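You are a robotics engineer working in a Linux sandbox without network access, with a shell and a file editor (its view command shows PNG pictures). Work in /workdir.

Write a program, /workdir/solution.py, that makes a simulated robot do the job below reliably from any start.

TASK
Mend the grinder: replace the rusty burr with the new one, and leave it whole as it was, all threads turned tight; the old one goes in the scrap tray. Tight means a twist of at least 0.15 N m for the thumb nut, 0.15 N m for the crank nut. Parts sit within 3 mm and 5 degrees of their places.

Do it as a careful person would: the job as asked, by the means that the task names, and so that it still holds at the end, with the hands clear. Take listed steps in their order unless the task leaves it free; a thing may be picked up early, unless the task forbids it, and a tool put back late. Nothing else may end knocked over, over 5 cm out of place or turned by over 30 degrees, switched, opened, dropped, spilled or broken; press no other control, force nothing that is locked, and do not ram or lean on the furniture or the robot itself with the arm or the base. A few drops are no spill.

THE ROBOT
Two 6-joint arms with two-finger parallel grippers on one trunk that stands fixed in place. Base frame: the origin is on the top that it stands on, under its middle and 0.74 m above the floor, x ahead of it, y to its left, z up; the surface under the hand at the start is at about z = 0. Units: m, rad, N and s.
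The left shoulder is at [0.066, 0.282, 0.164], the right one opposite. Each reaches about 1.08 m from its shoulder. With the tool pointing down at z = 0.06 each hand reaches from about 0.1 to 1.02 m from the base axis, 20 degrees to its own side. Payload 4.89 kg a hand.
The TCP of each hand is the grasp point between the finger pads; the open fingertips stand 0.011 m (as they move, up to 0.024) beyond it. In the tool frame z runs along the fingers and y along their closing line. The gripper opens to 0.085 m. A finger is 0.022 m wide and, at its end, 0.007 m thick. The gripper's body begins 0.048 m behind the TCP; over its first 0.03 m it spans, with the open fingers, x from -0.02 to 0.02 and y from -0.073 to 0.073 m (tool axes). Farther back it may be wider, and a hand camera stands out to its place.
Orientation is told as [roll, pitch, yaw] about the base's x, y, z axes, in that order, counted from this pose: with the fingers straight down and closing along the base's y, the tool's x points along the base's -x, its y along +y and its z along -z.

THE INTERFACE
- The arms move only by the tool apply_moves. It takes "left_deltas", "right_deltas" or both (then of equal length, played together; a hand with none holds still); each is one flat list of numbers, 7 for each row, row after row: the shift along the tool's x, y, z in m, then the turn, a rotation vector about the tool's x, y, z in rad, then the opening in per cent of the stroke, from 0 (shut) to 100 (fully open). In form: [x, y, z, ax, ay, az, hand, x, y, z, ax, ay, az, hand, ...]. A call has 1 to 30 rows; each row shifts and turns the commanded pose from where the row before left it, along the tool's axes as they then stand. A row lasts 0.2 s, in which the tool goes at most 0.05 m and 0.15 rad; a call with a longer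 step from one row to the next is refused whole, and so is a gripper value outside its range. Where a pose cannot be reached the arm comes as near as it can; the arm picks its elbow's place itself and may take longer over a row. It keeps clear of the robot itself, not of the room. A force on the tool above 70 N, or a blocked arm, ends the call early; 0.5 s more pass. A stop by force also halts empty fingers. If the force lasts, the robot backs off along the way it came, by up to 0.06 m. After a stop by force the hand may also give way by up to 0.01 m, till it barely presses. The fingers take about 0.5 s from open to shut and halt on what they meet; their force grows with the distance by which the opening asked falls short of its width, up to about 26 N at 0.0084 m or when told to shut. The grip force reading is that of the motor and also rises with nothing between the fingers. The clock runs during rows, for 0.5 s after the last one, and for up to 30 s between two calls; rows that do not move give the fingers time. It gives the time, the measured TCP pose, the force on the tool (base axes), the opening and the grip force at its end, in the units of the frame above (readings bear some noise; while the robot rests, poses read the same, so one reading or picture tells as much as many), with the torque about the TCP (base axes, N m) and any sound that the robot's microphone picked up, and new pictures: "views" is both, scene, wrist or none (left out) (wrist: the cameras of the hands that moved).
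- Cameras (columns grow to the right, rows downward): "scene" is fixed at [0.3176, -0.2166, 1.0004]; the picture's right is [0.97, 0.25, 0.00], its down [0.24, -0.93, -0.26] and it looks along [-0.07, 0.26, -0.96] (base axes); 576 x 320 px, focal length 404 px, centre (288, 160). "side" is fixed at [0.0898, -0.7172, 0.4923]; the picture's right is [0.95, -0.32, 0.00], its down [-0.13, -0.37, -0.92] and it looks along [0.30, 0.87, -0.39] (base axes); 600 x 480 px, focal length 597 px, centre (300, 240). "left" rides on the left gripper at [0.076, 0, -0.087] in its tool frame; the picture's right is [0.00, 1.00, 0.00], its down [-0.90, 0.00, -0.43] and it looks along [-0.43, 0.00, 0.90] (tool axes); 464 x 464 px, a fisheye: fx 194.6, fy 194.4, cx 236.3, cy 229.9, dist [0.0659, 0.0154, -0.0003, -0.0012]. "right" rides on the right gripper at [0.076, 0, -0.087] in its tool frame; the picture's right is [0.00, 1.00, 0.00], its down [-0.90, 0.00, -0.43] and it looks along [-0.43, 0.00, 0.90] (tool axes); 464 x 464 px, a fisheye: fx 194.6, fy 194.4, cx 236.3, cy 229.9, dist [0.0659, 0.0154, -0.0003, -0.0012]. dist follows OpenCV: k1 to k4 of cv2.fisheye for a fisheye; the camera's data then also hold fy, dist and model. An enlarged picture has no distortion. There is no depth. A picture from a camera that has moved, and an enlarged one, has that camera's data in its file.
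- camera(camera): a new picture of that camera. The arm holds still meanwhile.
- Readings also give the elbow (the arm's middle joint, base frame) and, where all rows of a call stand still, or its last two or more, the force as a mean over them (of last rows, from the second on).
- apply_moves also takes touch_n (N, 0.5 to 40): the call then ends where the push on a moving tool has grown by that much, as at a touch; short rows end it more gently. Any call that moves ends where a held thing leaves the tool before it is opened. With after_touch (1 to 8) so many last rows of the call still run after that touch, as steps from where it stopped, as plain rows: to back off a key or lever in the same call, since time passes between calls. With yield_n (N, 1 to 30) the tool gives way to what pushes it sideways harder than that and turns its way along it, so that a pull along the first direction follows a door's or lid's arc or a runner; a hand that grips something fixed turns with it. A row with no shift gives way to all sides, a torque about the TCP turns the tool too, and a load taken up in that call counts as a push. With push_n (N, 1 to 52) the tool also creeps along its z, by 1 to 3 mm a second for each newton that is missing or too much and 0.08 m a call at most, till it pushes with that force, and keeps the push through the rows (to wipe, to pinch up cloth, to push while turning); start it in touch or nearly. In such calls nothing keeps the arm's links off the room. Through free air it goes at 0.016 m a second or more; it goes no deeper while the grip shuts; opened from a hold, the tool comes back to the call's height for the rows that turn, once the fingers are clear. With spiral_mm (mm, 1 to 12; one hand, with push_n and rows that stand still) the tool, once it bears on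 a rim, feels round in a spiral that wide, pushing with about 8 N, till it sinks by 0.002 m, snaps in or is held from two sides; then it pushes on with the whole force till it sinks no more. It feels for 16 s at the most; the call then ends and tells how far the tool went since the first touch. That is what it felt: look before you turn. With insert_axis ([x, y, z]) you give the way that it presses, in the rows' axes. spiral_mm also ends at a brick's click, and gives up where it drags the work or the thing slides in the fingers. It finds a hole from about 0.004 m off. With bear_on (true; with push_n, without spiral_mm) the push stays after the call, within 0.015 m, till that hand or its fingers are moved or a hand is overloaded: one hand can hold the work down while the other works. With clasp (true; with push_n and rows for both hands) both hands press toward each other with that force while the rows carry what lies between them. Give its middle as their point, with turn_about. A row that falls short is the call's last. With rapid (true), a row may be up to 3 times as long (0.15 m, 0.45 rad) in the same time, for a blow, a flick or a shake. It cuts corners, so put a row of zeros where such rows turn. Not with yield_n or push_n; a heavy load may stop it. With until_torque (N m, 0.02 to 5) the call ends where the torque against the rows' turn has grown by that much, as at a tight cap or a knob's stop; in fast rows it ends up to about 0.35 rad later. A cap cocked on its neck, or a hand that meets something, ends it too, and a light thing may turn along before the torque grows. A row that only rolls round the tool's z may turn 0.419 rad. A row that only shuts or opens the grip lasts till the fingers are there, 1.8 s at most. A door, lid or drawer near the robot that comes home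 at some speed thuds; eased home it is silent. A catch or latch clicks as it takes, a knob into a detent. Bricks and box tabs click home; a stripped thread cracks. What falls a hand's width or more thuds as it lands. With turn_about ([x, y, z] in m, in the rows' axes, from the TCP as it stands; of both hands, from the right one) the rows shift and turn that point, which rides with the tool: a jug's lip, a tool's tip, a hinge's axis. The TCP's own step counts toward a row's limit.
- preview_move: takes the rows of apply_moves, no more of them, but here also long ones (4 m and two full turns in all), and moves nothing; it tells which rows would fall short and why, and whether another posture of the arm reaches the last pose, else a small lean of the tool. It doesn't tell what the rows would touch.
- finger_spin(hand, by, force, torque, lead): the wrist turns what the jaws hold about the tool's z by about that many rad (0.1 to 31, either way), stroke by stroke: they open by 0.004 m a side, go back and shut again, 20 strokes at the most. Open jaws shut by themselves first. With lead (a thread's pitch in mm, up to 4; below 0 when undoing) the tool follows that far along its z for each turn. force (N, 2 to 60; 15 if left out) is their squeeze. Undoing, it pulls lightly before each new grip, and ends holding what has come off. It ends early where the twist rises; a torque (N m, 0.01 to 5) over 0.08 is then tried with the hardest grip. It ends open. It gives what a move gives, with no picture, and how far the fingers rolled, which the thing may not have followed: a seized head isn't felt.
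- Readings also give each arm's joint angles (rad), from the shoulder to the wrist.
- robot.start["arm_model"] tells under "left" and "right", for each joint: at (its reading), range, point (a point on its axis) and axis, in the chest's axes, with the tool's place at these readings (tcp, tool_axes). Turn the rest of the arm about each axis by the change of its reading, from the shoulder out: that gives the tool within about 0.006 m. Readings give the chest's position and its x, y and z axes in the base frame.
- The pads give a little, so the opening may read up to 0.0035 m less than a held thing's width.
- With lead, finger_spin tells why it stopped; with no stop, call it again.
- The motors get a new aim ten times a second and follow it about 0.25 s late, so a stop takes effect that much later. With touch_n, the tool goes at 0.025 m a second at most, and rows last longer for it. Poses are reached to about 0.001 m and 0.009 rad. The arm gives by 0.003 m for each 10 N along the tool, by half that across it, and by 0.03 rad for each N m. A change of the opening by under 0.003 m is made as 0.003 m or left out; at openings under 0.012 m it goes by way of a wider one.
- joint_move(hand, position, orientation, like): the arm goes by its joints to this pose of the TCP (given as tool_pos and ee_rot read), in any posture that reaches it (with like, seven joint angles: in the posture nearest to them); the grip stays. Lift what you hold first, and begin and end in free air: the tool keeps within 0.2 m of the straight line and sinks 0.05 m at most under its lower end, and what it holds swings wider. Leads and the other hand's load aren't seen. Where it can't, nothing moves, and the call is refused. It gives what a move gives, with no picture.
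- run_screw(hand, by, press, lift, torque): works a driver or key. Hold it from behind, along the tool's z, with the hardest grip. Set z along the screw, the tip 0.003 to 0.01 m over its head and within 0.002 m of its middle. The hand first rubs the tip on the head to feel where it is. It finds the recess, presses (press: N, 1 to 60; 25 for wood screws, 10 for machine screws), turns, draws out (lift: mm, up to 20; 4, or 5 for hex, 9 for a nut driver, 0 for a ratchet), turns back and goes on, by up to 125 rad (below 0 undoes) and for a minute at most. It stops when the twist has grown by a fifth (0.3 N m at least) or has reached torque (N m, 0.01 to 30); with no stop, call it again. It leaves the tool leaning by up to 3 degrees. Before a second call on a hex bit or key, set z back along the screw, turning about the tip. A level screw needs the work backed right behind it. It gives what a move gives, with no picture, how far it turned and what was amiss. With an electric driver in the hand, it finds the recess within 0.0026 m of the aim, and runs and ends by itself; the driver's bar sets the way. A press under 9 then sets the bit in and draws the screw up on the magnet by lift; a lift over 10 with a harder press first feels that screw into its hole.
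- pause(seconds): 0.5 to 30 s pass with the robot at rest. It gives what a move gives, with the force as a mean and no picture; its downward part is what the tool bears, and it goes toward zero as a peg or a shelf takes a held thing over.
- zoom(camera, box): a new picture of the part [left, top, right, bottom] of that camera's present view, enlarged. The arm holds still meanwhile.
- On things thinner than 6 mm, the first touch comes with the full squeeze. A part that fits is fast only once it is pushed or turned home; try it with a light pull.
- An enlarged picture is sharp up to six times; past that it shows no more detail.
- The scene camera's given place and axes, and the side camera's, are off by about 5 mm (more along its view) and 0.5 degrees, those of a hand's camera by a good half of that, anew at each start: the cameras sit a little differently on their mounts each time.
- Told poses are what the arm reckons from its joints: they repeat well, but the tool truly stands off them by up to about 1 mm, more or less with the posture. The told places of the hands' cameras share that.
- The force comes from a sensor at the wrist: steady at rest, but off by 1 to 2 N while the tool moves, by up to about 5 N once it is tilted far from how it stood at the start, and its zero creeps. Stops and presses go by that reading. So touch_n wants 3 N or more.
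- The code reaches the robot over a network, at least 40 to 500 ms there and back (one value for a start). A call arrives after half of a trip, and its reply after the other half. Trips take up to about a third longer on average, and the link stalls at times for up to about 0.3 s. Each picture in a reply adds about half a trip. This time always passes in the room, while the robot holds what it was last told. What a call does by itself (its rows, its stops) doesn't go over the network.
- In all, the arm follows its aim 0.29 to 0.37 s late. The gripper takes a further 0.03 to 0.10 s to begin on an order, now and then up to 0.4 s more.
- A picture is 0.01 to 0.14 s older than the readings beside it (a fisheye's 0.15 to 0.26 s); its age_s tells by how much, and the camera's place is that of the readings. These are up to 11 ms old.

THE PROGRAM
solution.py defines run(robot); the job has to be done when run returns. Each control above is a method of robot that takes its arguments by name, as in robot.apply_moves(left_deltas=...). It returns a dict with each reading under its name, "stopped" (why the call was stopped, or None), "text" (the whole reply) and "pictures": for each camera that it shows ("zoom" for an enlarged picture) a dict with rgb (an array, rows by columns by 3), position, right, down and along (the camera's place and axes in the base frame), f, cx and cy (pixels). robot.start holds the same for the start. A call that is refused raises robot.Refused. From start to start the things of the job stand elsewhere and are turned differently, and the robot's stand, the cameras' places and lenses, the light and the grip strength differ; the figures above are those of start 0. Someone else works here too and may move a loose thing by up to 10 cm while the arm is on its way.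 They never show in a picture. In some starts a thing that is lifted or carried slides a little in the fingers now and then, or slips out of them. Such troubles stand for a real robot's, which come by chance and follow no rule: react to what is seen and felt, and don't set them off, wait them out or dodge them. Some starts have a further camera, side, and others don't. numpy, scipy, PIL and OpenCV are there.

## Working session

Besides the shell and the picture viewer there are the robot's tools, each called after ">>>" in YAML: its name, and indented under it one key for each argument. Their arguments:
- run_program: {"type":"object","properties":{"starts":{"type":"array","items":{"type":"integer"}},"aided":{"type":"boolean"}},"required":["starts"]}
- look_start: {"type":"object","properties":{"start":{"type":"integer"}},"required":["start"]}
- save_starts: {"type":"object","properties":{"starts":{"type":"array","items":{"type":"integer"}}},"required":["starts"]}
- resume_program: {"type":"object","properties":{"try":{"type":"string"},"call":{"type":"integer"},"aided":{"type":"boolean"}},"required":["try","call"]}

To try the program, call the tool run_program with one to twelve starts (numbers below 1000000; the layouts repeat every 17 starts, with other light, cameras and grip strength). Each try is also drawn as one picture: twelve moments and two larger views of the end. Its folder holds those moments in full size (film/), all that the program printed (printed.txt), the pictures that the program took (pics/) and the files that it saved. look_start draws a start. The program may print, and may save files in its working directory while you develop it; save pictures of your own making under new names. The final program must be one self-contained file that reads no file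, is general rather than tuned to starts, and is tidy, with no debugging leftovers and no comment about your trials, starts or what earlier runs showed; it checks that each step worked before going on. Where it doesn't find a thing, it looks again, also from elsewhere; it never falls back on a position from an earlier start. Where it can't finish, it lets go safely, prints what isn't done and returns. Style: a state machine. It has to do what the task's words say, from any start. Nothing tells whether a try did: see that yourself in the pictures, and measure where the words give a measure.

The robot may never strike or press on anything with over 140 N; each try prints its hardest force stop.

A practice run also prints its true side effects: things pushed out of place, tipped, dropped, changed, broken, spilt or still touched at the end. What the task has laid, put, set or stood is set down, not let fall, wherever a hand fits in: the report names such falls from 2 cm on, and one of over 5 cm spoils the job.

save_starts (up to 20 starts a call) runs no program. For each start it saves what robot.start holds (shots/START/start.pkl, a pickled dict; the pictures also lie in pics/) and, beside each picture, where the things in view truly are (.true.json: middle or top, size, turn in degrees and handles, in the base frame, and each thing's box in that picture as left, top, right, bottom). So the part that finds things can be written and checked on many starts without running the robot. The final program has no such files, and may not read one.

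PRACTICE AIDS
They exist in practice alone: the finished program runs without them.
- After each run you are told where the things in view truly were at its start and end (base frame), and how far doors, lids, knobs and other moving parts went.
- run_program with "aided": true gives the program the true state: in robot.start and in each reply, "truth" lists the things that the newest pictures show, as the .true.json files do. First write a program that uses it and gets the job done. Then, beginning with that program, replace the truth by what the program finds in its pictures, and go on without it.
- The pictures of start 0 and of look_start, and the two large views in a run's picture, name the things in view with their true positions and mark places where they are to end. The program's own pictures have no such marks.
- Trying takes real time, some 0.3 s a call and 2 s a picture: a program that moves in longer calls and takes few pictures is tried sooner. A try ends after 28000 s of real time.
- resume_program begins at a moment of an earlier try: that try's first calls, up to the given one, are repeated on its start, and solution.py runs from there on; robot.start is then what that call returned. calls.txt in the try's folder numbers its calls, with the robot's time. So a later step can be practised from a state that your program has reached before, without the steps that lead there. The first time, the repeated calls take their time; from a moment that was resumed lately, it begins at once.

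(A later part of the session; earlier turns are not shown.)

>>> run_program:
  starts: [28,34,35,36,37,38,39,42,44,46]
  aided: true

```text
start 28: the program ran to its end; ended at 1751 s after 905 calls; force stops 0; side effects: grinder burr old was dropped, not set down; picture: runs/029_start28/film.png
truly, at the start (base frame, m): grinder box middle [0.199, 0.055, 0.053], turned -155.0 degrees; grounds box middle [0.189, 0.078, 0.035], turned -155.0 degrees; grinder spindle middle [0.199, 0.055, 0.137], turned 160.0 degrees; burr middle [0.212, 0.3, 0.025], turned -43.0 degrees; grinder hopper middle [0.199, 0.055, 0.133], turned -110.0 degrees; grinder crank middle [0.159, 0.07, 0.207], turned 160.0 degrees; thumb nut middle [0.227, 0.132, 0.101], turned -155.0 degrees; thumb nut middle [0.172, -0.022, 0.101], turned -155.0 degrees; crank nut middle [0.199, 0.055, 0.205], turned 160.0 degrees; rusty burr middle [0.199, 0.055, 0.107], turned 160.0 degrees; grinder scrap top [0.243, -0.175, 0.004], turned -52.0 degrees; grinder leaflet middle [0.538, 0.061, 0.133], turned -82.0 degrees
truly, at the end (base frame, m): grinder box middle [0.198, 0.054, 0.053], turned -155.0 degrees; grounds box middle [0.187, 0.078, 0.035], turned -154.0 degrees; grinder spindle middle [0.198, 0.054, 0.137], turned -50.0 degrees; burr middle [0.198, 0.054, 0.107], turned -50.0 degrees; grinder hopper middle [0.367, -0.046, 0.04], turned -94.0 degrees; grinder crank middle [0.373, -0.025, 0.02], turned 83.0 degrees; thumb nut middle [0.325, 0.226, 0.007], turned -41.0 degrees; thumb nut middle [0.351, 0.075, 0.007], turned 20.0 degrees; crank nut middle [0.326, 0.15, 0.007], turned -12.0 degrees; rusty burr middle [0.244, -0.174, 0.019], turned 23.0 degrees; grinder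 scrap top [0.243, -0.175, 0.004], turned -52.0 degrees
Not done: the hopper is not fitted; the first thumb nut is n
END calls 905 troubles 11

start 34: the program ran to its end; ended at 2517 s after 1455 calls; force stops 0; side effects: none; picture: runs/029_start34/film.png
truly, at the start (base frame, m): grinder box middle [0.234, 0.092, 0.053], turned -80.0 degrees; grounds box middle [0.209, 0.087, 0.035], turned -80.0 degrees; grinder spindle middle [0.234, 0.091, 0.137], turned -125.0 degrees; burr middle [0.399, 0.339, 0.02], turned -50.0 degrees; grinder hopper middle [0.234, 0.092, 0.133], turned -35.0 degrees; grinder crank middle [0.209, 0.056, 0.207], turned -125.0 degrees; thumb nut middle [0.167, 0.139, 0.101], turned -80.0 degrees; thumb nut middle [0.301, 0.045, 0.101], turned -80.0 degrees; crank nut middle [0.233, 0.091, 0.205], turned -125.0 degrees; rusty burr middle [0.234, 0.091, 0.107], turned -125.0 degrees; grinder scrap top [0.352, -0.165, 0.004], turned -99.0 degrees
truly, at the end (base frame, m): grinder box middle [0.233, 0.092, 0.053], turned -80.0 degrees; grounds box middle [0.208, 0.088, 0.035], turned -80.0 degrees; grinder spindle middle [0.233, 0.092, 0.137], turned -130.0 degrees; burr middle [0.233, 0.092, 0.107], turned 140.0 degrees; grinder hopper middle [0.232, 0.092, 0.133], turned -35.0 degrees; grinder crank middle [0.208, 0.057, 0.207], turned -125.0 degrees; thumb nut middle [0.165, 0.139, 0.101], turned -13.0 degrees; thumb nut middle [0.3, 0.045, 0.101], turned -19.0 degrees; crank nut middle [0.233, 0.092, 0.204], turned 90.0 degrees; rusty burr middle [0.352, -0.165, 0.019], turned -68.0 degrees; grinder scrap top [0.352, -0.165, 0.004], turned -99.0 degrees; spares board middle [0.32, 0.34, 0.013], turned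 -105.0 degrees
The grinder is mended.
END calls 1455 troubles 3

start 35: the program ran to its end; ended at 2652 s after 1547 calls; force stops 0; side effects: none; picture: runs/029_start35/film.png
truly, at the start (base frame, m): grinder box middle [0.257, 0.024, 0.053], turned -132.0 degrees; grounds box middle [0.238, 0.041, 0.035], turned -132.0 degrees; grinder spindle middle [0.256, 0.024, 0.137], turned -177.0 degrees; burr middle [0.283, 0.326, 0.025], turned 9.0 degrees; grinder hopper middle [0.257, 0.024, 0.133], turned -87.0 degrees; grinder crank middle [0.214, 0.022, 0.207], turned -177.0 degrees; thumb nut middle [0.253, 0.106, 0.101], turned -132.0 degrees; thumb nut middle [0.261, -0.058, 0.101], turned -132.0 degrees; crank nut middle [0.256, 0.024, 0.205], turned -177.0 degrees; rusty burr middle [0.256, 0.024, 0.107], turned -177.0 degrees; grinder scrap top [0.268, -0.205, 0.004], turned -122.0 degrees; grinder leaflet middle [0.563, 0.094, 0.133], turned -103.0 degrees; scrap tray middle [0.268, -0.205, 0.013], turned -122.0 degrees
truly, at the end (base frame, m): grinder box middle [0.255, 0.023, 0.053], turned -132.0 degrees; grounds box middle [0.236, 0.04, 0.035], turned -132.0 degrees; grinder spindle middle [0.255, 0.023, 0.137], turned 178.0 degrees; burr middle [0.256, 0.023, 0.107], turned -92.0 degrees; grinder hopper middle [0.256, 0.023, 0.133], turned -87.0 degrees; grinder crank middle [0.213, 0.02, 0.207], turned -177.0 degrees; thumb nut middle [0.25, 0.105, 0.101], turned -141.0 degrees; thumb nut middle [0.26, -0.059, 0.101], turned -66.0 degrees; crank nut middle [0.255, 0.023, 0.204], turned -62.0 degrees; rusty burr middle [0.267, -0.206, 0.019], turned 0.0 degrees; grinder scrap top [0.268, -0.205, 0.004], turned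 -122.0 degrees
The grinder is mended.
END calls 1547 troubles 5

start 36: the program ran to its end; ended at 5106 s after 2482 calls; force stops 5, the hardest at 113 N; side effects: none; picture: runs/029_start36/film.png
truly, at the start (base frame, m): grinder box middle [0.39, 0.055, 0.053], turned -143.0 degrees; grounds box middle [0.375, 0.075, 0.035], turned -143.0 degrees; grinder spindle middle [0.389, 0.055, 0.137], turned 172.0 degrees; burr middle [0.287, 0.335, 0.022], turned 2.0 degrees; grinder hopper middle [0.39, 0.055, 0.133], turned -98.0 degrees; grinder crank middle [0.347, 0.061, 0.207], turned 172.0 degrees; thumb nut middle [0.401, 0.137, 0.101], turned -143.0 degrees; thumb nut middle [0.379, -0.026, 0.101], turned -143.0 degrees; crank nut middle [0.389, 0.056, 0.205], turned 172.0 degrees; rusty burr middle [0.39, 0.055, 0.107], turned 172.0 degrees; grinder scrap top [0.372, -0.158, 0.004], turned -89.0 degrees; grinder leaflet middle [0.636, 0.08, 0.133], turned -87.0 degrees; spares board middle [0.363, 0.333, 0.013], turned -70.0 degrees
truly, at the end (base frame, m): grinder box middle [0.388, 0.055, 0.053], turned -142.0 degrees; grounds box middle [0.373, 0.075, 0.035], turned -142.0 degrees; grinder spindle middle [0.388, 0.055, 0.137], turned -53.0 degrees; burr middle [0.252, 0.251, 0.015], turned 10.0 degrees; grinder hopper middle [0.126, 0.125, 0.038], turned -91.0 degrees; grinder crank middle [0.474, 0.201, 0.02], turned -84.0 degrees; thumb nut middle [0.324, 0.199, 0.007], turned -33.0 degrees; thumb nut middle [0.276, -0.051, 0.007], turned -28.0 degrees; crank nut middle [0.376, 0.05, 0.135], turned -64.0 degrees; rusty burr middle [0.388, 0.055, 0.107], turned -52.0 degrees; grinder scrap top [0.372, -0.158,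 0.004], turned -89.0 degrees; spares board middle [0.363, 0.333, 0.013], turned -70.0 degrees
truly, parts that move: brown mailer right outer wall turns from 90 (shut) to 0 (open) degrees: 0 at the start, 0 to 0 on the way, 0 at the end; brown mailer left outer wall turns from 90 (shut) to 0 (open) degrees: 0 at the start, 0 to 0 on the way, 0 at the end; brown mailer left lid wing turns from 90 (shut) to 0 (open) degrees: 0 at the start, 0 to 0 on the way, 0 at the end; brown mailer lid turns from 90 (shut) to 0 (open) degrees: -0 at the start, -0 to -0 on the way, -0 at the end; brown mailer right lid wing turns from 90 (shut) to 0 (open) degrees: 0 at the start, 0 to 0 on the way, 0 at the end; brown mailer right inner wall turns from 90 (shut) to 0 (open) degrees: 0 at the start, 0 to 0 on the way, 0 at the end; brown mailer left inner wall turns from 90 (shut) to 0 (open) degrees: 0 at the start, 0 to 0 on the way, 0 at the end; brown mailer left wall top turns from 90 (shut) to 0 (open) degrees: 0 at the start, 0 to 0 on the way, 0 at the end
Not done: the rusty burr is not in the scrap tray; the new b
END calls 2482 troubles 11

start 37: the program ran to its end; ended at 1646 s after 774 calls; force stops 0; side effects: none; picture: runs/029_start37/film.png
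truly, at the start (base frame, m): grinder box middle [0.254, -0.021, 0.053], turned -62.0 degrees; grounds box middle [0.232, -0.033, 0.035], turned -62.0 degrees; grinder spindle middle [0.254, -0.021, 0.137], turned -107.0 degrees; burr middle [0.351, 0.301, 0.025], turned -140.0 degrees; grinder hopper middle [0.254, -0.021, 0.133], turned -17.0 degrees; grinder crank middle [0.242, -0.062, 0.207], turned -107.0 degrees; thumb nut middle [0.175, 0.002, 0.101], turned -62.0 degrees; thumb nut middle [0.333, -0.044, 0.101], turned -62.0 degrees; crank nut middle [0.254, -0.022, 0.205], turned -107.0 degrees; rusty burr middle [0.254, -0.021, 0.107], turned -107.0 degrees; grinder scrap top [0.374, -0.305, 0.004], turned -104.0 degrees
truly, at the end (base frame, m): grinder box middle [0.254, -0.022, 0.053], turned -61.0 degrees; grounds box middle [0.232, -0.033, 0.035], turned -61.0 degrees; grinder spindle middle [0.254, -0.021, 0.137], turned -52.0 degrees; burr middle [0.164, 0.263, 0.016], turned 44.0 degrees; grinder hopper middle [0.111, 0.201, 0.045], turned -45.0 degrees; grinder crank middle [0.378, -0.127, 0.02], turned 61.0 degrees; thumb nut middle [0.149, 0.1, 0.007], turned 59.0 degrees; thumb nut middle [0.426, -0.025, 0.007], turned 92.0 degrees; crank nut middle [0.376, 0.075, 0.007], turned 46.0 degrees; rusty burr middle [0.375, -0.305, 0.019], turned 45.0 degrees; grinder scrap top [0.374, -0.305, 0.004], turned -104.0 degrees; scrap tray middle [0.374, -0.305, 0.013], turned -104.0 degrees; spares board middle [0.329, 0.228, 0.013], turned -68.0 degrees
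Not done: the new burr is not fitted; the hopper is not fitt
END calls 774 troubles 11

start 38: the program ran to its end; ended at 4448 s after 1280 calls; force stops 0; side effects: none; picture: runs/029_start38/film.png
truly, at the start (base frame, m): grinder box middle [0.176, 0.062, 0.053], turned -93.0 degrees; grounds box middle [0.152, 0.063, 0.035], turned -93.0 degrees; grinder spindle middle [0.176, 0.062, 0.137], turned -138.0 degrees; burr middle [0.238, 0.278, 0.021], turned -86.0 degrees; grinder hopper middle [0.176, 0.062, 0.133], turned -48.0 degrees; grinder crank middle [0.145, 0.033, 0.207], turned -138.0 degrees; thumb nut middle [0.122, 0.123, 0.101], turned -93.0 degrees; thumb nut middle [0.231, 0.001, 0.101], turned -93.0 degrees; crank nut middle [0.176, 0.061, 0.205], turned -138.0 degrees; rusty burr middle [0.176, 0.062, 0.107], turned -138.0 degrees; grinder scrap top [0.305, -0.27, 0.004], turned -113.0 degrees; grinder leaflet middle [0.556, 0.034, 0.133], turned -101.0 degrees
truly, at the end (base frame, m): grinder box middle [0.176, 0.062, 0.053], turned -93.0 degrees; grounds box middle [0.151, 0.063, 0.035], turned -93.0 degrees; grinder spindle middle [0.176, 0.062, 0.137], turned -53.0 degrees; burr middle [0.238, 0.278, 0.021], turned -86.0 degrees; grinder hopper middle [0.324, -0.075, 0.045], turned -78.0 degrees; grinder crank middle [0.318, 0.105, 0.012], turned -174.0 degrees; thumb nut middle [0.35, 0.051, 0.007], turned -28.0 degrees; thumb nut middle [0.225, -0.099, 0.007], turned 28.0 degrees; crank nut middle [0.326, 0.125, 0.007], turned 16.0 degrees; rusty burr middle [0.176, 0.062, 0.107], turned -53.0 degrees; grinder scrap top [0.305, -0.27, 0.004], turned -113.0 degrees; scrap tray middle [0.305, -0.27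, 0.013], turned -113.0 degrees; spares board middle [0.309, 0.258, 0.013], turned -112.0 degrees
truly, parts that move: brown mailer left outer wall turns from 90 (shut) to 0 (open) degrees: 0 at the start, 0 to 0 on the way, 0 at the end; brown mailer left wall top turns from 90 (shut) to 0 (open) degrees: 0 at the start, 0 to 0 on the way, 0 at the end; brown mailer left inner wall turns from 90 (shut) to 0 (open) degrees: 0 at the start, 0 to 0 on the way, 0 at the end
Not done: the rusty burr is not in the scrap tray; the new b
END calls 1280 troubles 10

start 39: the program ran to its end; ended at 2410 s after 1475 calls; force stops 0; side effects: none; picture: runs/029_start39/film.png
truly, at the start (base frame, m): grinder box middle [0.384, 0.148, 0.053], turned -51.0 degrees; grounds box middle [0.364, 0.132, 0.035], turned -51.0 degrees; grinder spindle middle [0.384, 0.148, 0.137], turned -96.0 degrees; burr middle [0.371, 0.411, 0.025], turned -9.0 degrees; grinder hopper middle [0.384, 0.148, 0.133], turned -6.0 degrees; grinder crank middle [0.379, 0.105, 0.207], turned -96.0 degrees; thumb nut middle [0.302, 0.157, 0.101], turned -51.0 degrees; thumb nut middle [0.465, 0.139, 0.101], turned -51.0 degrees; crank nut middle [0.384, 0.147, 0.205], turned -96.0 degrees; rusty burr middle [0.384, 0.148, 0.107], turned -96.0 degrees; grinder scrap top [0.322, -0.121, 0.004], turned -82.0 degrees; spares board middle [0.318, 0.355, 0.013], turned -89.0 degrees
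truly, at the end (base frame, m): grinder box middle [0.383, 0.147, 0.053], turned -52.0 degrees; grounds box middle [0.363, 0.132, 0.035], turned -52.0 degrees; grinder spindle middle [0.382, 0.147, 0.137], turned -102.0 degrees; burr middle [0.382, 0.147, 0.107], turned -103.0 degrees; grinder hopper middle [0.382, 0.148, 0.133], turned -7.0 degrees; grinder crank middle [0.378, 0.106, 0.208], turned -97.0 degrees; thumb nut middle [0.301, 0.156, 0.101], turned 36.0 degrees; thumb nut middle [0.464, 0.138, 0.101], turned -52.0 degrees; crank nut middle [0.383, 0.148, 0.204], turned 45.0 degrees; rusty burr middle [0.322, -0.121, 0.019], turned -85.0 degrees; grinder scrap top [0.322, -0.121, 0.004], turned -82.0 degrees; spares board middle [0.317, 0.354, 0.013], turned -89.0 degrees
truly, parts that move: brown mailer right outer wall turns from 90 (shut) to 0 (open) degrees: 0 at the start, 0 to 0 on the way, 0 at the end; brown mailer left outer wall turns from 90 (shut) to 0 (open) degrees: 0 at the start, 0 to 0 on the way, 0 at the end
The grinder is mended.
END calls 1475 troubles 4

start 42: the program ran to its end; ended at 4283 s after 2279 calls; force stops 2, the hardest at 70 N; side effects: none; picture: runs/029_start42/film.png
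truly, at the start (base frame, m): grinder box middle [0.211, 0.058, 0.053], turned -22.0 degrees; grounds box middle [0.202, 0.035, 0.035], turned -22.0 degrees; grinder spindle middle [0.211, 0.058, 0.137], turned -67.0 degrees; burr middle [0.199, 0.29, 0.022], turned 173.0 degrees; grinder hopper middle [0.211, 0.058, 0.133], turned 23.0 degrees; grinder crank middle [0.228, 0.019, 0.207], turned -67.0 degrees; thumb nut middle [0.136, 0.027, 0.101], turned -22.0 degrees; thumb nut middle [0.287, 0.09, 0.101], turned -22.0 degrees; crank nut middle [0.212, 0.058, 0.205], turned -67.0 degrees; rusty burr middle [0.211, 0.058, 0.107], turned -67.0 degrees; grinder scrap top [0.264, -0.161, 0.004], turned -122.0 degrees; grinder leaflet middle [0.555, 0.003, 0.133], turned -101.0 degrees
truly, at the end (base frame, m): grinder box middle [0.21, 0.06, 0.053], turned -22.0 degrees; grounds box middle [0.2, 0.038, 0.035], turned -22.0 degrees; grinder spindle middle [0.21, 0.06, 0.137], turned -63.0 degrees; burr middle [0.209, 0.06, 0.107], turned 117.0 degrees; grinder hopper middle [0.37, 0.268, 0.045], turned -4.0 degrees; grinder crank middle [0.094, 0.044, 0.012], turned -73.0 degrees; thumb nut middle [0.209, 0.579, 0.013], turned 127.0 degrees; thumb nut middle [0.375, 0.101, 0.007], turned -154.0 degrees; crank nut middle [0.332, 0.162, 0.007], turned -15.0 degrees; rusty burr middle [0.263, -0.162, 0.019], turned -22.0 degrees; grinder scrap top [0.264, -0.161, 0.004], turned -122.0 degrees; spares board middle [0.243, 0.365, 0.013], turned -74.0 degrees
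truly, parts that move: brown mailer left outer wall turns from 90 (shut) to 0 (open) degrees: 0 at the start, 0 to 0 on the way, 0 at the end; brown mailer right inner wall turns from 90 (shut) to 0 (open) degrees: 0 at the start, 0 to 0 on the way, 0 at the end; brown mailer left inner wall turns from 90 (shut) to 0 (open) degrees: 0 at the start, 0 to 0 on the way, 0 at the end; brown mailer lid turns from 90 (shut) to 0 (open) degrees: -0 at the start, -0 to -0 on the way, -0 at the end; brown mailer left lid wing turns from 90 (shut) to 0 (open) degrees: 0 at the start, 0 to 0 on the way, 0 at the end; brown mailer right lid wing turns from 90 (shut) to 0 (open) degrees: 0 at the start, 0 to 0 on the way, 0 at the end
Not done: the hopper is not fitted; the first thumb nut is n
END calls 2279 troubles 13

start 44: the program ran to its end; ended at 2320 s after 1511 calls; force stops 0; side effects: grinder burr old was dropped, not set down; picture: runs/029_start44/film.png
truly, at the start (base frame, m): grinder box middle [0.329, 0.037, 0.053], turned -91.0 degrees; grounds box middle [0.304, 0.038, 0.035], turned -91.0 degrees; grinder spindle middle [0.329, 0.037, 0.137], turned -136.0 degrees; burr middle [0.368, 0.309, 0.025], turned -80.0 degrees; grinder hopper middle [0.329, 0.037, 0.133], turned -46.0 degrees; grinder crank middle [0.298, 0.008, 0.207], turned -136.0 degrees; thumb nut middle [0.273, 0.097, 0.101], turned -91.0 degrees; thumb nut middle [0.386, -0.022, 0.101], turned -91.0 degrees; crank nut middle [0.329, 0.037, 0.205], turned -136.0 degrees; rusty burr middle [0.329, 0.037, 0.107], turned -136.0 degrees; grinder scrap top [0.392, -0.194, 0.004], turned -92.0 degrees; grinder leaflet middle [0.621, 0.107, 0.133], turned -95.0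 degrees; spares board middle [0.399, 0.324, 0.013], turned -115.0 degrees
truly, at the end (base frame, m): grinder box middle [0.327, 0.038, 0.053], turned -91.0 degrees; grounds box middle [0.302, 0.038, 0.035], turned -91.0 degrees; grinder spindle middle [0.327, 0.038, 0.137], turned -140.0 degrees; burr middle [0.327, 0.038, 0.107], turned -140.0 degrees; grinder hopper middle [0.327, 0.038, 0.133], turned -46.0 degrees; grinder crank middle [0.297, 0.007, 0.207], turned -135.0 degrees; thumb nut middle [0.27, 0.097, 0.101], turned -85.0 degrees; thumb nut middle [0.385, -0.021, 0.101], turned 133.0 degrees; crank nut middle [0.327, 0.037, 0.205], turned 116.0 degrees; rusty burr middle [0.387, -0.158, 0.019], turned 81.0 degrees; grinder scrap top [0.389, -0.193, 0.004], turned -91.0 degrees; spares board middle [0.399, 0.324, 0.013], turned -115.0 degrees; scrap tray middle [0.389, -0.193, 0.013], turned -91.0 degrees
truly, parts that move: brown mailer right inner wall turns from 90 (shut) to 0 (open) degrees: 0 at the start, 0 to 0 on the way, 0 at the end
The grinder is mended.
END calls 1511 troubles 4

start 46: the program ran to its end; ended at 2269 s after 1449 calls; force stops 0; side effects: none; picture: runs/029_start46/film.png
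truly, at the start (base frame, m): grinder box middle [0.211, 0.129, 0.053], turned -73.0 degrees; grounds box middle [0.187, 0.122, 0.035], turned -73.0 degrees; grinder spindle middle [0.21, 0.129, 0.137], turned -118.0 degrees; burr middle [0.381, 0.359, 0.025], turned -91.0 degrees; grinder hopper middle [0.211, 0.129, 0.133], turned -28.0 degrees; grinder crank middle [0.19, 0.091, 0.207], turned -118.0 degrees; thumb nut middle [0.138, 0.168, 0.101], turned -73.0 degrees; thumb nut middle [0.283, 0.091, 0.101], turned -73.0 degrees; crank nut middle [0.21, 0.129, 0.205], turned -118.0 degrees; rusty burr middle [0.211, 0.129, 0.107], turned -118.0 degrees; grinder scrap top [0.333, -0.091, 0.004], turned -104.0 degrees; grinder leaflet middle [0.624, 0.127, 0.133], turned -96.0 degrees; scrap tray middle [0.333, -0.091, 0.013], turned -104.0 degrees
truly, at the end (base frame, m): grinder box middle [0.21, 0.13, 0.053], turned -73.0 degrees; grounds box middle [0.186, 0.122, 0.035], turned -73.0 degrees; grinder spindle middle [0.21, 0.129, 0.137], turned -126.0 degrees; burr middle [0.21, 0.13, 0.107], turned 143.0 degrees; grinder hopper middle [0.21, 0.129, 0.133], turned -28.0 degrees; grinder crank middle [0.188, 0.093, 0.207], turned -121.0 degrees; thumb nut middle [0.137, 0.168, 0.101], turned 97.0 degrees; thumb nut middle [0.282, 0.091, 0.101], turned 146.0 degrees; crank nut middle [0.21, 0.129, 0.205], turned 7.0 degrees; rusty burr middle [0.332, -0.091, 0.019], turned 0.0 degrees; grinder scrap top [0.333, -0.091, 0.004], turned -104.0 degrees; spares board middle [0.351, 0.359, 0.013], turned -80.0 degrees
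The grinder is mended.
END calls 1449 troubles 3
```

```bash
cd /workdir && wc -l src/*.py && cat dev/x_drop.py && cat dev/build.sh && ls runs | tail -14
```

```text
   153 src/10_head.py
   229 src/20_vision.py
    74 src/25_solids.py
   127 src/30_parts.py
   155 src/40_shape.py
   302 src/50_arm.py
    97 src/55_sight.py
   250 src/60_eyes.py
   111 src/63_grasps.py
   405 src/65_hands.py
   359 src/70_job.py
  2262 total
_D = dict(rng=None, plan=None, seen={}, left=None)
_take = Arm.take
def _take2(self, part):
    if _D['rng'] is None:
        _D['rng'] = r = np.random.default_rng(int(abs(sum(self.link.robot.start['right_tool_pos']) + sum(self.link.robot.start['pictures']['scene']['position'])) * 1e5))
        C = [(p, n) for p in (CRANK_NUT, CRANK, *THUMB_NUTS, HOPPER) for n in (1, 2)] + [(OLD_BURR, 1), (NEW_BURR, 1), (NEW_BURR, 1)]
        _D['plan'] = [C[i] for i in r.choice(len(C), 3, replace=False)]
    if self.load is None:
        n = _D['seen'][part] = _D['seen'].get(part, 0) + 1
        _D['left'] = int(_D['rng'].integers(3, 16)) if (part, n) in _D['plan'] else None
    _take(self, part)
Arm.take = _take2
_play = Arm.play
def _play2(self, poses, widths=None, **stops):
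    if self.load and _D['left'] is not None and widths is None and not stops:
        k = _D['left']; _D['left'] -= len(poses)
        if _D['left'] <= 0:
            _D['left'] = None; k = max(k, 1); log('DROP', self.load.name, poses[k - 1].p)
            _play(self, poses[:k], [0.0] * max(k - 2, 0) + [self.span + .006] * min(k, 2)); _play(self, [self.aim] * 3, [self.span + .006] * 3); _play(self, [self.aim], [0.0])
            return 'dropped'
    return _play(self, poses, widths, **stops)
Arm.play = _play2
def print(*a):
    log('PRINT', *a)
    if str(a[0]).startswith(('The g', 'Not')): _print(str(a[0])[:60])
#!/bin/bash
# usage: build.sh [stop_at] [extra file]
cd /workdir; cat src/*.py dev/debug.py > solution.py; echo "STOP_AT = ${1:-999}" >> solution.py; [ -n "$2" ] && cat $2 >> solution.py; python3 -c "import solution" && wc -l solution.py
026_start6
027_start6
028_start25
028_start28
029_start28
029_start34
029_start35
029_start36
029_start37
029_start38
029_start39
029_start42
029_start44
029_start46
```

```bash
cd /workdir && cat src/70_job.py
```

```text
# ---------------------------------------------------------------- the job

class State(Enum):
    SURVEY = auto()
    CALIBRATE = auto()
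    FIND_NEW_BURR = auto()
    PLAN = auto()
    UNDO_CRANK_NUT = auto()
    UNDO_THUMB_NUT = auto()
    LIFT_OFF = auto()
    SCRAP_OLD_BURR = auto()
    PUT_ON = auto()
    FIT_THUMB_NUT = auto()
    START_CRANK_NUT = auto()
    FIT_CRANK_NUT = auto()
    FINAL_CHECK = auto()
    RECOVER = auto()
    SEARCH = auto()
    STAND_UP = auto()
    GIVE_UP = auto()
    DONE = auto()


TAKING_OFF = {CRANK_NUT: State.UNDO_CRANK_NUT, CRANK: State.LIFT_OFF, THUMB_NUTS[0]: State.UNDO_THUMB_NUT,
              THUMB_NUTS[1]: State.UNDO_THUMB_NUT, HOPPER: State.LIFT_OFF, NEW_BURR: State.LIFT_OFF}
PUTTING_ON = {NEW_BURR: State.PUT_ON, HOPPER: State.PUT_ON, THUMB_NUTS[0]: State.FIT_THUMB_NUT,
              THUMB_NUTS[1]: State.FIT_THUMB_NUT, CRANK: State.PUT_ON, CRANK_NUT: State.FIT_CRANK_NUT}
HELD_DOWN_BY = {CRANK: {CRANK_NUT}, HOPPER: {CRANK, *NUTS}, OLD_BURR: {HOPPER, CRANK, *NUTS}, NEW_BURR: {HOPPER, CRANK, *NUTS}}
MOST_TROUBLES, MOST_TROUBLES_A_PART, MOST_REGRASPS = 36, 10, 20


class Job:
    """The state machine. Each state's method does its step, checks it and returns the next state."""

    def __init__(self, robot):
        self.link, self.scene = Link(robot), Scene()
        self.poses, self.mounted = self.scene.poses, self.scene.mounted
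        self.arms = self.left, self.right = [Arm(self.link, self.scene, side) for side in ('left', 'right')]
        self.left.other, self.right.other = self.right, self.left
        self.eyes = Eyes(self.scene, self.arms)
        self.hands = Hands(self.scene, self.arms, self.eyes)
        self.state, self.part = State.SURVEY, None
        self.crank_turn = None      # how the crank pointed at first, from the box's bar
        self.lost = {}              # parts to look for, with their last known poses
        self.fallen = set()         # parts that have to be stood up in a free place
        self.askew = set()          # mounted parts that have to come off again
        self.out_of_reach = set()   # parts that cannot be got at while the hopper is on
        self.tight = set()
        self.troubles = []
        self.regrasps = 0

    def run(self):
        while self.state is not State.DONE:
            self.step()

    def step(self):
        try:
            self.state = getattr(self, self.state.name.lower())()
        except Trouble as trouble:
            print(f'{self.state.name}: {trouble}')
            self.troubles.append(self.part)
            spent = len(self.troubles) >= MOST_TROUBLES or self.troubles.count(self.part) >= MOST_TROUBLES_A_PART
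            self.state = State.GIVE_UP if spent else State.RECOVER

    # getting to know the table

    def survey(self):
        self.eyes.survey()
        self.eyes.locate_crank(self.left)
        return State.CALIBRATE

    def calibrate(self):
        for arm in (self.right, self.left):
            self.eyes.calibrate(arm)
        self.eyes.locate_crank(self.left)
        return State.FIND_NEW_BURR

    def find_new_burr(self):
        self.eyes.locate(BOARD)
        if not self.eyes.hunt(NEW_BURR, self.poses[BOARD]):
            raise Trouble('the new burr is nowhere to be seen')
        self.take_stock(NEW_BURR)
        self.crank_turn = self.poses[CRANK].yaw - self.poses[BOX].yaw
        return State.PLAN

    def plan(self):
        """Choose the next step, and the part that it is for, from how things stand."""
        if HOPPER not in self.mounted:
            self.out_of_reach.clear()
        must_go = self.askew | ({OLD_BURR} & self.mounted) | ({HOPPER} if self.out_of_reach else set())
        must_go = must_go.union(*(HELD_DOWN_BY.get(part, ()) for part in must_go)) & self.mounted
        steps = [(State.SEARCH, part) for part in self.lost if part not in self.out_of_reach]
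        steps += [(State.STAND_UP, part) for part in self.fallen - self.out_of_reach]
        steps += [(state, part) for part, state in TAKING_OFF.items() if part in must_go]
        steps += [(State.SCRAP_OLD_BURR, OLD_BURR)] * (not self.scrapped())
        steps += [(state, part) for part, state in PUTTING_ON.items() if not self.fitted(part)]
        state, self.part = steps[0] if steps else (State.FINAL_CHECK, None)
        return state

    def scrapped(self):
        pose = self.poses.get(OLD_BURR)
        return (pose is not None and OLD_BURR.foot(pose) < TRAY_FLOOR + 0.008
                and self.scene.over(TRAY, pose.apply(OLD_BURR.middle), -0.012))

    def fitted(self, part):
        return part in self.mounted and part not in self.askew and (part in self.tight or part not in NUTS)

    # taking apart

    def undo_crank_nut(self):
        self.eyes.locate_crank(self.left)
        self.tight.discard(CRANK_NUT)
        self.secure_crank()
        self.hands.unscrew(self.left, CRANK_NUT)
        self.eyes.point_crank(self.poses[CRANK].yaw)
        self.hands.free_knob()
        return self.put_aside(self.left)

    def undo_thumb_nut(self):
        arm, _ = self.hands.plan(self.part, self.poses[self.part], [])
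        self.eyes.locate(BOX, arm)
        self.tight.discard(self.part)
        self.hands.unscrew(arm, self.part)
        return self.put_aside(arm)

    def lift_off(self):
        return self.put_aside(self.take_from_spindle([]))

    def scrap_old_burr(self):
        self.eyes.locate(TRAY)
        places = self.hands.destinations(OLD_BURR)
        arm = self.take_from_spindle(places) if OLD_BURR in self.mounted else self.fetch(*self.prepare())
        places.sort(key=lambda place: arm.effort(arm.carrying_to(place)))
        self.hands.set_down(arm, choose(places, lambda place: self.hands.work_room(arm, OLD_BURR, arm.hold.inverse(), place),
                                        'way to the tray'))
        return State.PLAN

    def take_from_spindle(self, destinations):
        part = self.part
        arm, _ = self.hands.plan(part, self.poses[part], destinations)
        if part in BURRS:
            self.eyes.locate_spindle(arm)
            self.poses[part] = Pose.upright(at_height(self.poses[SPINDLE].p, self.poses[part].p[2]), self.poses[SPINDLE].yaw)
        else:
            self.eyes.locate(BOX, arm)
        arm, grasp = self.hands.plan(part, self.poses[part], destinations)
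        self.hands.pick(arm, part, grasp, part.width, look=part not in BURRS)
        return arm

    def put_aside(self, arm):
        self.askew.discard(self.part)
        self.hands.park(arm)
        return State.PLAN

    def secure_crank(self):
        """Have the right hand hold the knob, after swinging the crank round to it if need be."""
        for _ in range(10):
            if self.hands.knob_in_reach():
                return self.hands.hold_knob()
            self.hands.swing_crank(self.hands.knob_yaw())
        raise Trouble('the crank points where its knob cannot be held')

    # putting together

    def prepare(self):
        """The arm and grasp for a loose part; one that cannot be gripped where it lies is moved first."""
        part = self.part
        if part in BURRS and not self.eyes.confirm(part, self.poses[part]):
            raise Trouble(f'the {part.name} is not where it was')
        try:
            return self.hands.plan(part, self.poses[part], self.hands.destinations(part))
        except NoRoom:
            self.fallen.add(part)
            raise

    def fetch(self, arm, grasp):
        self.hands.pick(arm, self.part, grasp, self.part.width)
        return arm

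    def put_on(self):
        """The new burr, the hopper or the crank goes down over the spindle."""
        part = self.part
        self.eyes.locate_spindle(self.left)
        arm, grasp = self.prepare()
        if arm is self.right:
            self.eyes.locate_spindle(arm)
        seat = max(self.hands.destinations(part), key=lambda seat: self.hands.work_room(arm, part, grasp, seat))
        self.hands.insert(self.fetch(arm, grasp), seat, self.scene.entry(part))
        if part is CRANK:
            turn = wrap(self.hands.knob_yaw() - seat.yaw)
            if abs(turn) > 0.15:
                arm.follow([arm.carrying_to(self.poses[CRANK].spun(turn * share)) for share in np.linspace(0.1, 1, 10)])
            self.eyes.point_crank(self.poses[CRANK].yaw)
        return self.check_seat(arm)

    def fit_thumb_nut(self):
        self.eyes.locate(BOX)
        arm = self.bring_nut()
        self.hands.screw_tight(arm, self.part)
        return self.check_seat(arm)

    def start_crank_nut(self):
        self.eyes.locate_crank(self.left)
        if self.hands.knob_in_reach():
            self.hands.let_go(self.bring_nut(), CRANK_NUT)
        else:
            self.askew.add(CRANK)
        return State.PLAN

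    def fit_crank_nut(self):
        if CRANK_NUT not in self.mounted:
            return State.START_CRANK_NUT
        self.eyes.locate_crank(self.left)
        self.secure_crank()
        self.hands.screw_tight(self.bring_nut(), CRANK_NUT)
        state = self.check_seat(self.left)
        self.hands.free_knob()
        return state

    def bring_nut(self):
        """End with the fingers round the nut on its screw, ready for a stroke; returns the arm."""
        nut_ = self.part
        if nut_ in self.mounted:
            arm, _ = self.hands.plan(nut_, self.poses[nut_], [])
            self.hands.approach_nut(arm, nut_, self.hands.sector(arm, nut_)[1] / 2)
        else:
            arm, grasp = self.prepare()
            seat = self.eyes.locate_screw(arm, nut_)
            self.hands.start_nut(self.fetch(arm, grasp), seat)
        return arm

    def check_seat(self, arm):
        part = self.part
        if part in NUTS:
            self.tight.add(part)
        self.hands.let_go(arm, part)
        if not self.scene.seated(part):
            raise Trouble(f'the {part.name} does not seem to be home')
        return State.PLAN

    def final_check(self):
        """Turn the crank back to where it pointed, see that all is in place, and take the hands away."""
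        self.eyes.locate_crank(self.left)
        for _ in range(3):
            if abs(wrap(self.poses[BOX].yaw + self.crank_turn - self.poses[CRANK].yaw)) > 0.06:
                self.hands.swing_crank(self.poses[BOX].yaw + self.crank_turn)
        self.eyes.locate(TRAY)
        self.part = OLD_BURR
        if not (self.eyes.confirm(OLD_BURR, self.poses[OLD_BURR]) and self.scrapped()):
            raise Trouble('the rusty burr is not seen in the tray')
        for arm in self.arms:
            arm.travel(arm.station)
        print('The grinder is mended.')
        return State.DONE

    # when something has gone wrong

    def come_away(self):
        for arm in self.arms:
            self.hands.come_away(arm)
            arm.station = HOMES[arm.side]

    def recover(self):
        """Get clear, set down what is still held, and else look for the part that was being worked on."""
        self.come_away()
        if self.crank_turn is None:
            return State.SURVEY
        holder = next((arm for arm in self.arms if arm.load), None)
        if holder:
            self.hands.park(holder)
        elif self.part in self.poses:
            self.lost[self.part] = self.poses[self.part]
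            if self.part not in self.mounted:
                del self.poses[self.part]
        self.eyes.locate(BOX)
        if holder:
            self.take_stock(self.part)
        return State.PLAN

    def search(self):
        part = self.part
        last, seat = self.poses.get(part, self.lost[part]), self.scene.seat(part)
        guesses = [last] if part.foot(last) < 0.03 or part in self.mounted else []
        if flat_distance(last.p, seat.p) < 0.14 and part not in self.mounted and self.seat_in_view(part):
            guesses.append(nearest_twin(seat, last, part.period))
        if any(self.eyes.confirm(part, guess, guess is last) for guess in guesses) or self.eyes.hunt(part, last):
            del self.lost[part]
            self.take_stock(part)
        elif HOPPER in self.mounted and part in NUTS:
            self.mounted.discard(part)
            self.poses.pop(part, None)
            self.out_of_reach.add(part)
        else:
            raise Trouble(f'the {part.name} is nowhere to be seen')
        return State.PLAN

    def seat_in_view(self, part):
        return part not in BURRS or not self.mounted & {HOPPER, *BURRS}

    def take_stock(self, part):
        """Note what has to be done about a part, from the pose that it was last seen in."""
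        pose = self.poses[part]
        self.askew.discard(part)
        if self.scene.hangs(part, pose):
            self.mounted.add(part)
            self.fallen.discard(part)
            if part in NUTS and part not in self.tight:
                self.scene.turns[part] = np.clip(THREAD_TURNS - (pose.p[2] - self.scene.seat(part).p[2]) / PITCH, 0, THREAD_TURNS)
            if not self.scene.seated(part) or self.troubles.count(part) >= 3:
                self.askew.add(part)
        else:
            self.mounted.discard(part)
            self.tight.discard(part)
            ground = BOARD_TOP if self.scene.over(BOARD, pose.apply(part.middle), 0.01) else 0.0
            if (pose.tilt > 0.55 or part.foot(pose) > ground + 0.004) and not (part is OLD_BURR and self.scrapped()):
                self.fallen.add(part)

    def stand_up(self):
        part = self.part
        self.regrasps += 1
        if self.regrasps > MOST_REGRASPS:
            return State.GIVE_UP
        try:
            self.hands.stand_up(part)
        except NoRoom:
            on_grinder = self.scene.over(BOX, self.poses[part].apply(part.middle), 0.01)
            if not (on_grinder and HOPPER in self.mounted) or any(arm.load for arm in self.arms):
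                raise
            self.out_of_reach.add(part)
            self.lost[part] = self.poses[part]
            return State.PLAN
        self.fallen.discard(part)
        self.lost[part] = self.poses.pop(part)
        return State.PLAN

    def give_up(self):
        """Set down what is held, take the hands away and say what is left to do."""
        try:
            self.come_away()
            for arm in self.arms:
                if arm.load:
                    self.hands.park(arm)
            for arm in self.arms:
                arm.travel(arm.station)
        except Trouble as trouble:
            print(f'GIVE_UP: {trouble}')
            for arm in self.arms:
                if arm.load:
                    self.hands.lay_down(arm)
        left = ['the rusty burr is not in the scrap tray'] * (not self.scrapped())
        left += [f'the {part.name} is not fitted' for part in PUTTING_ON if not self.fitted(part)]
        print('Not done: ' + '; '.join(left or ['the final check']))
        return State.DONE


def run(robot):
    Job(robot).run()
```

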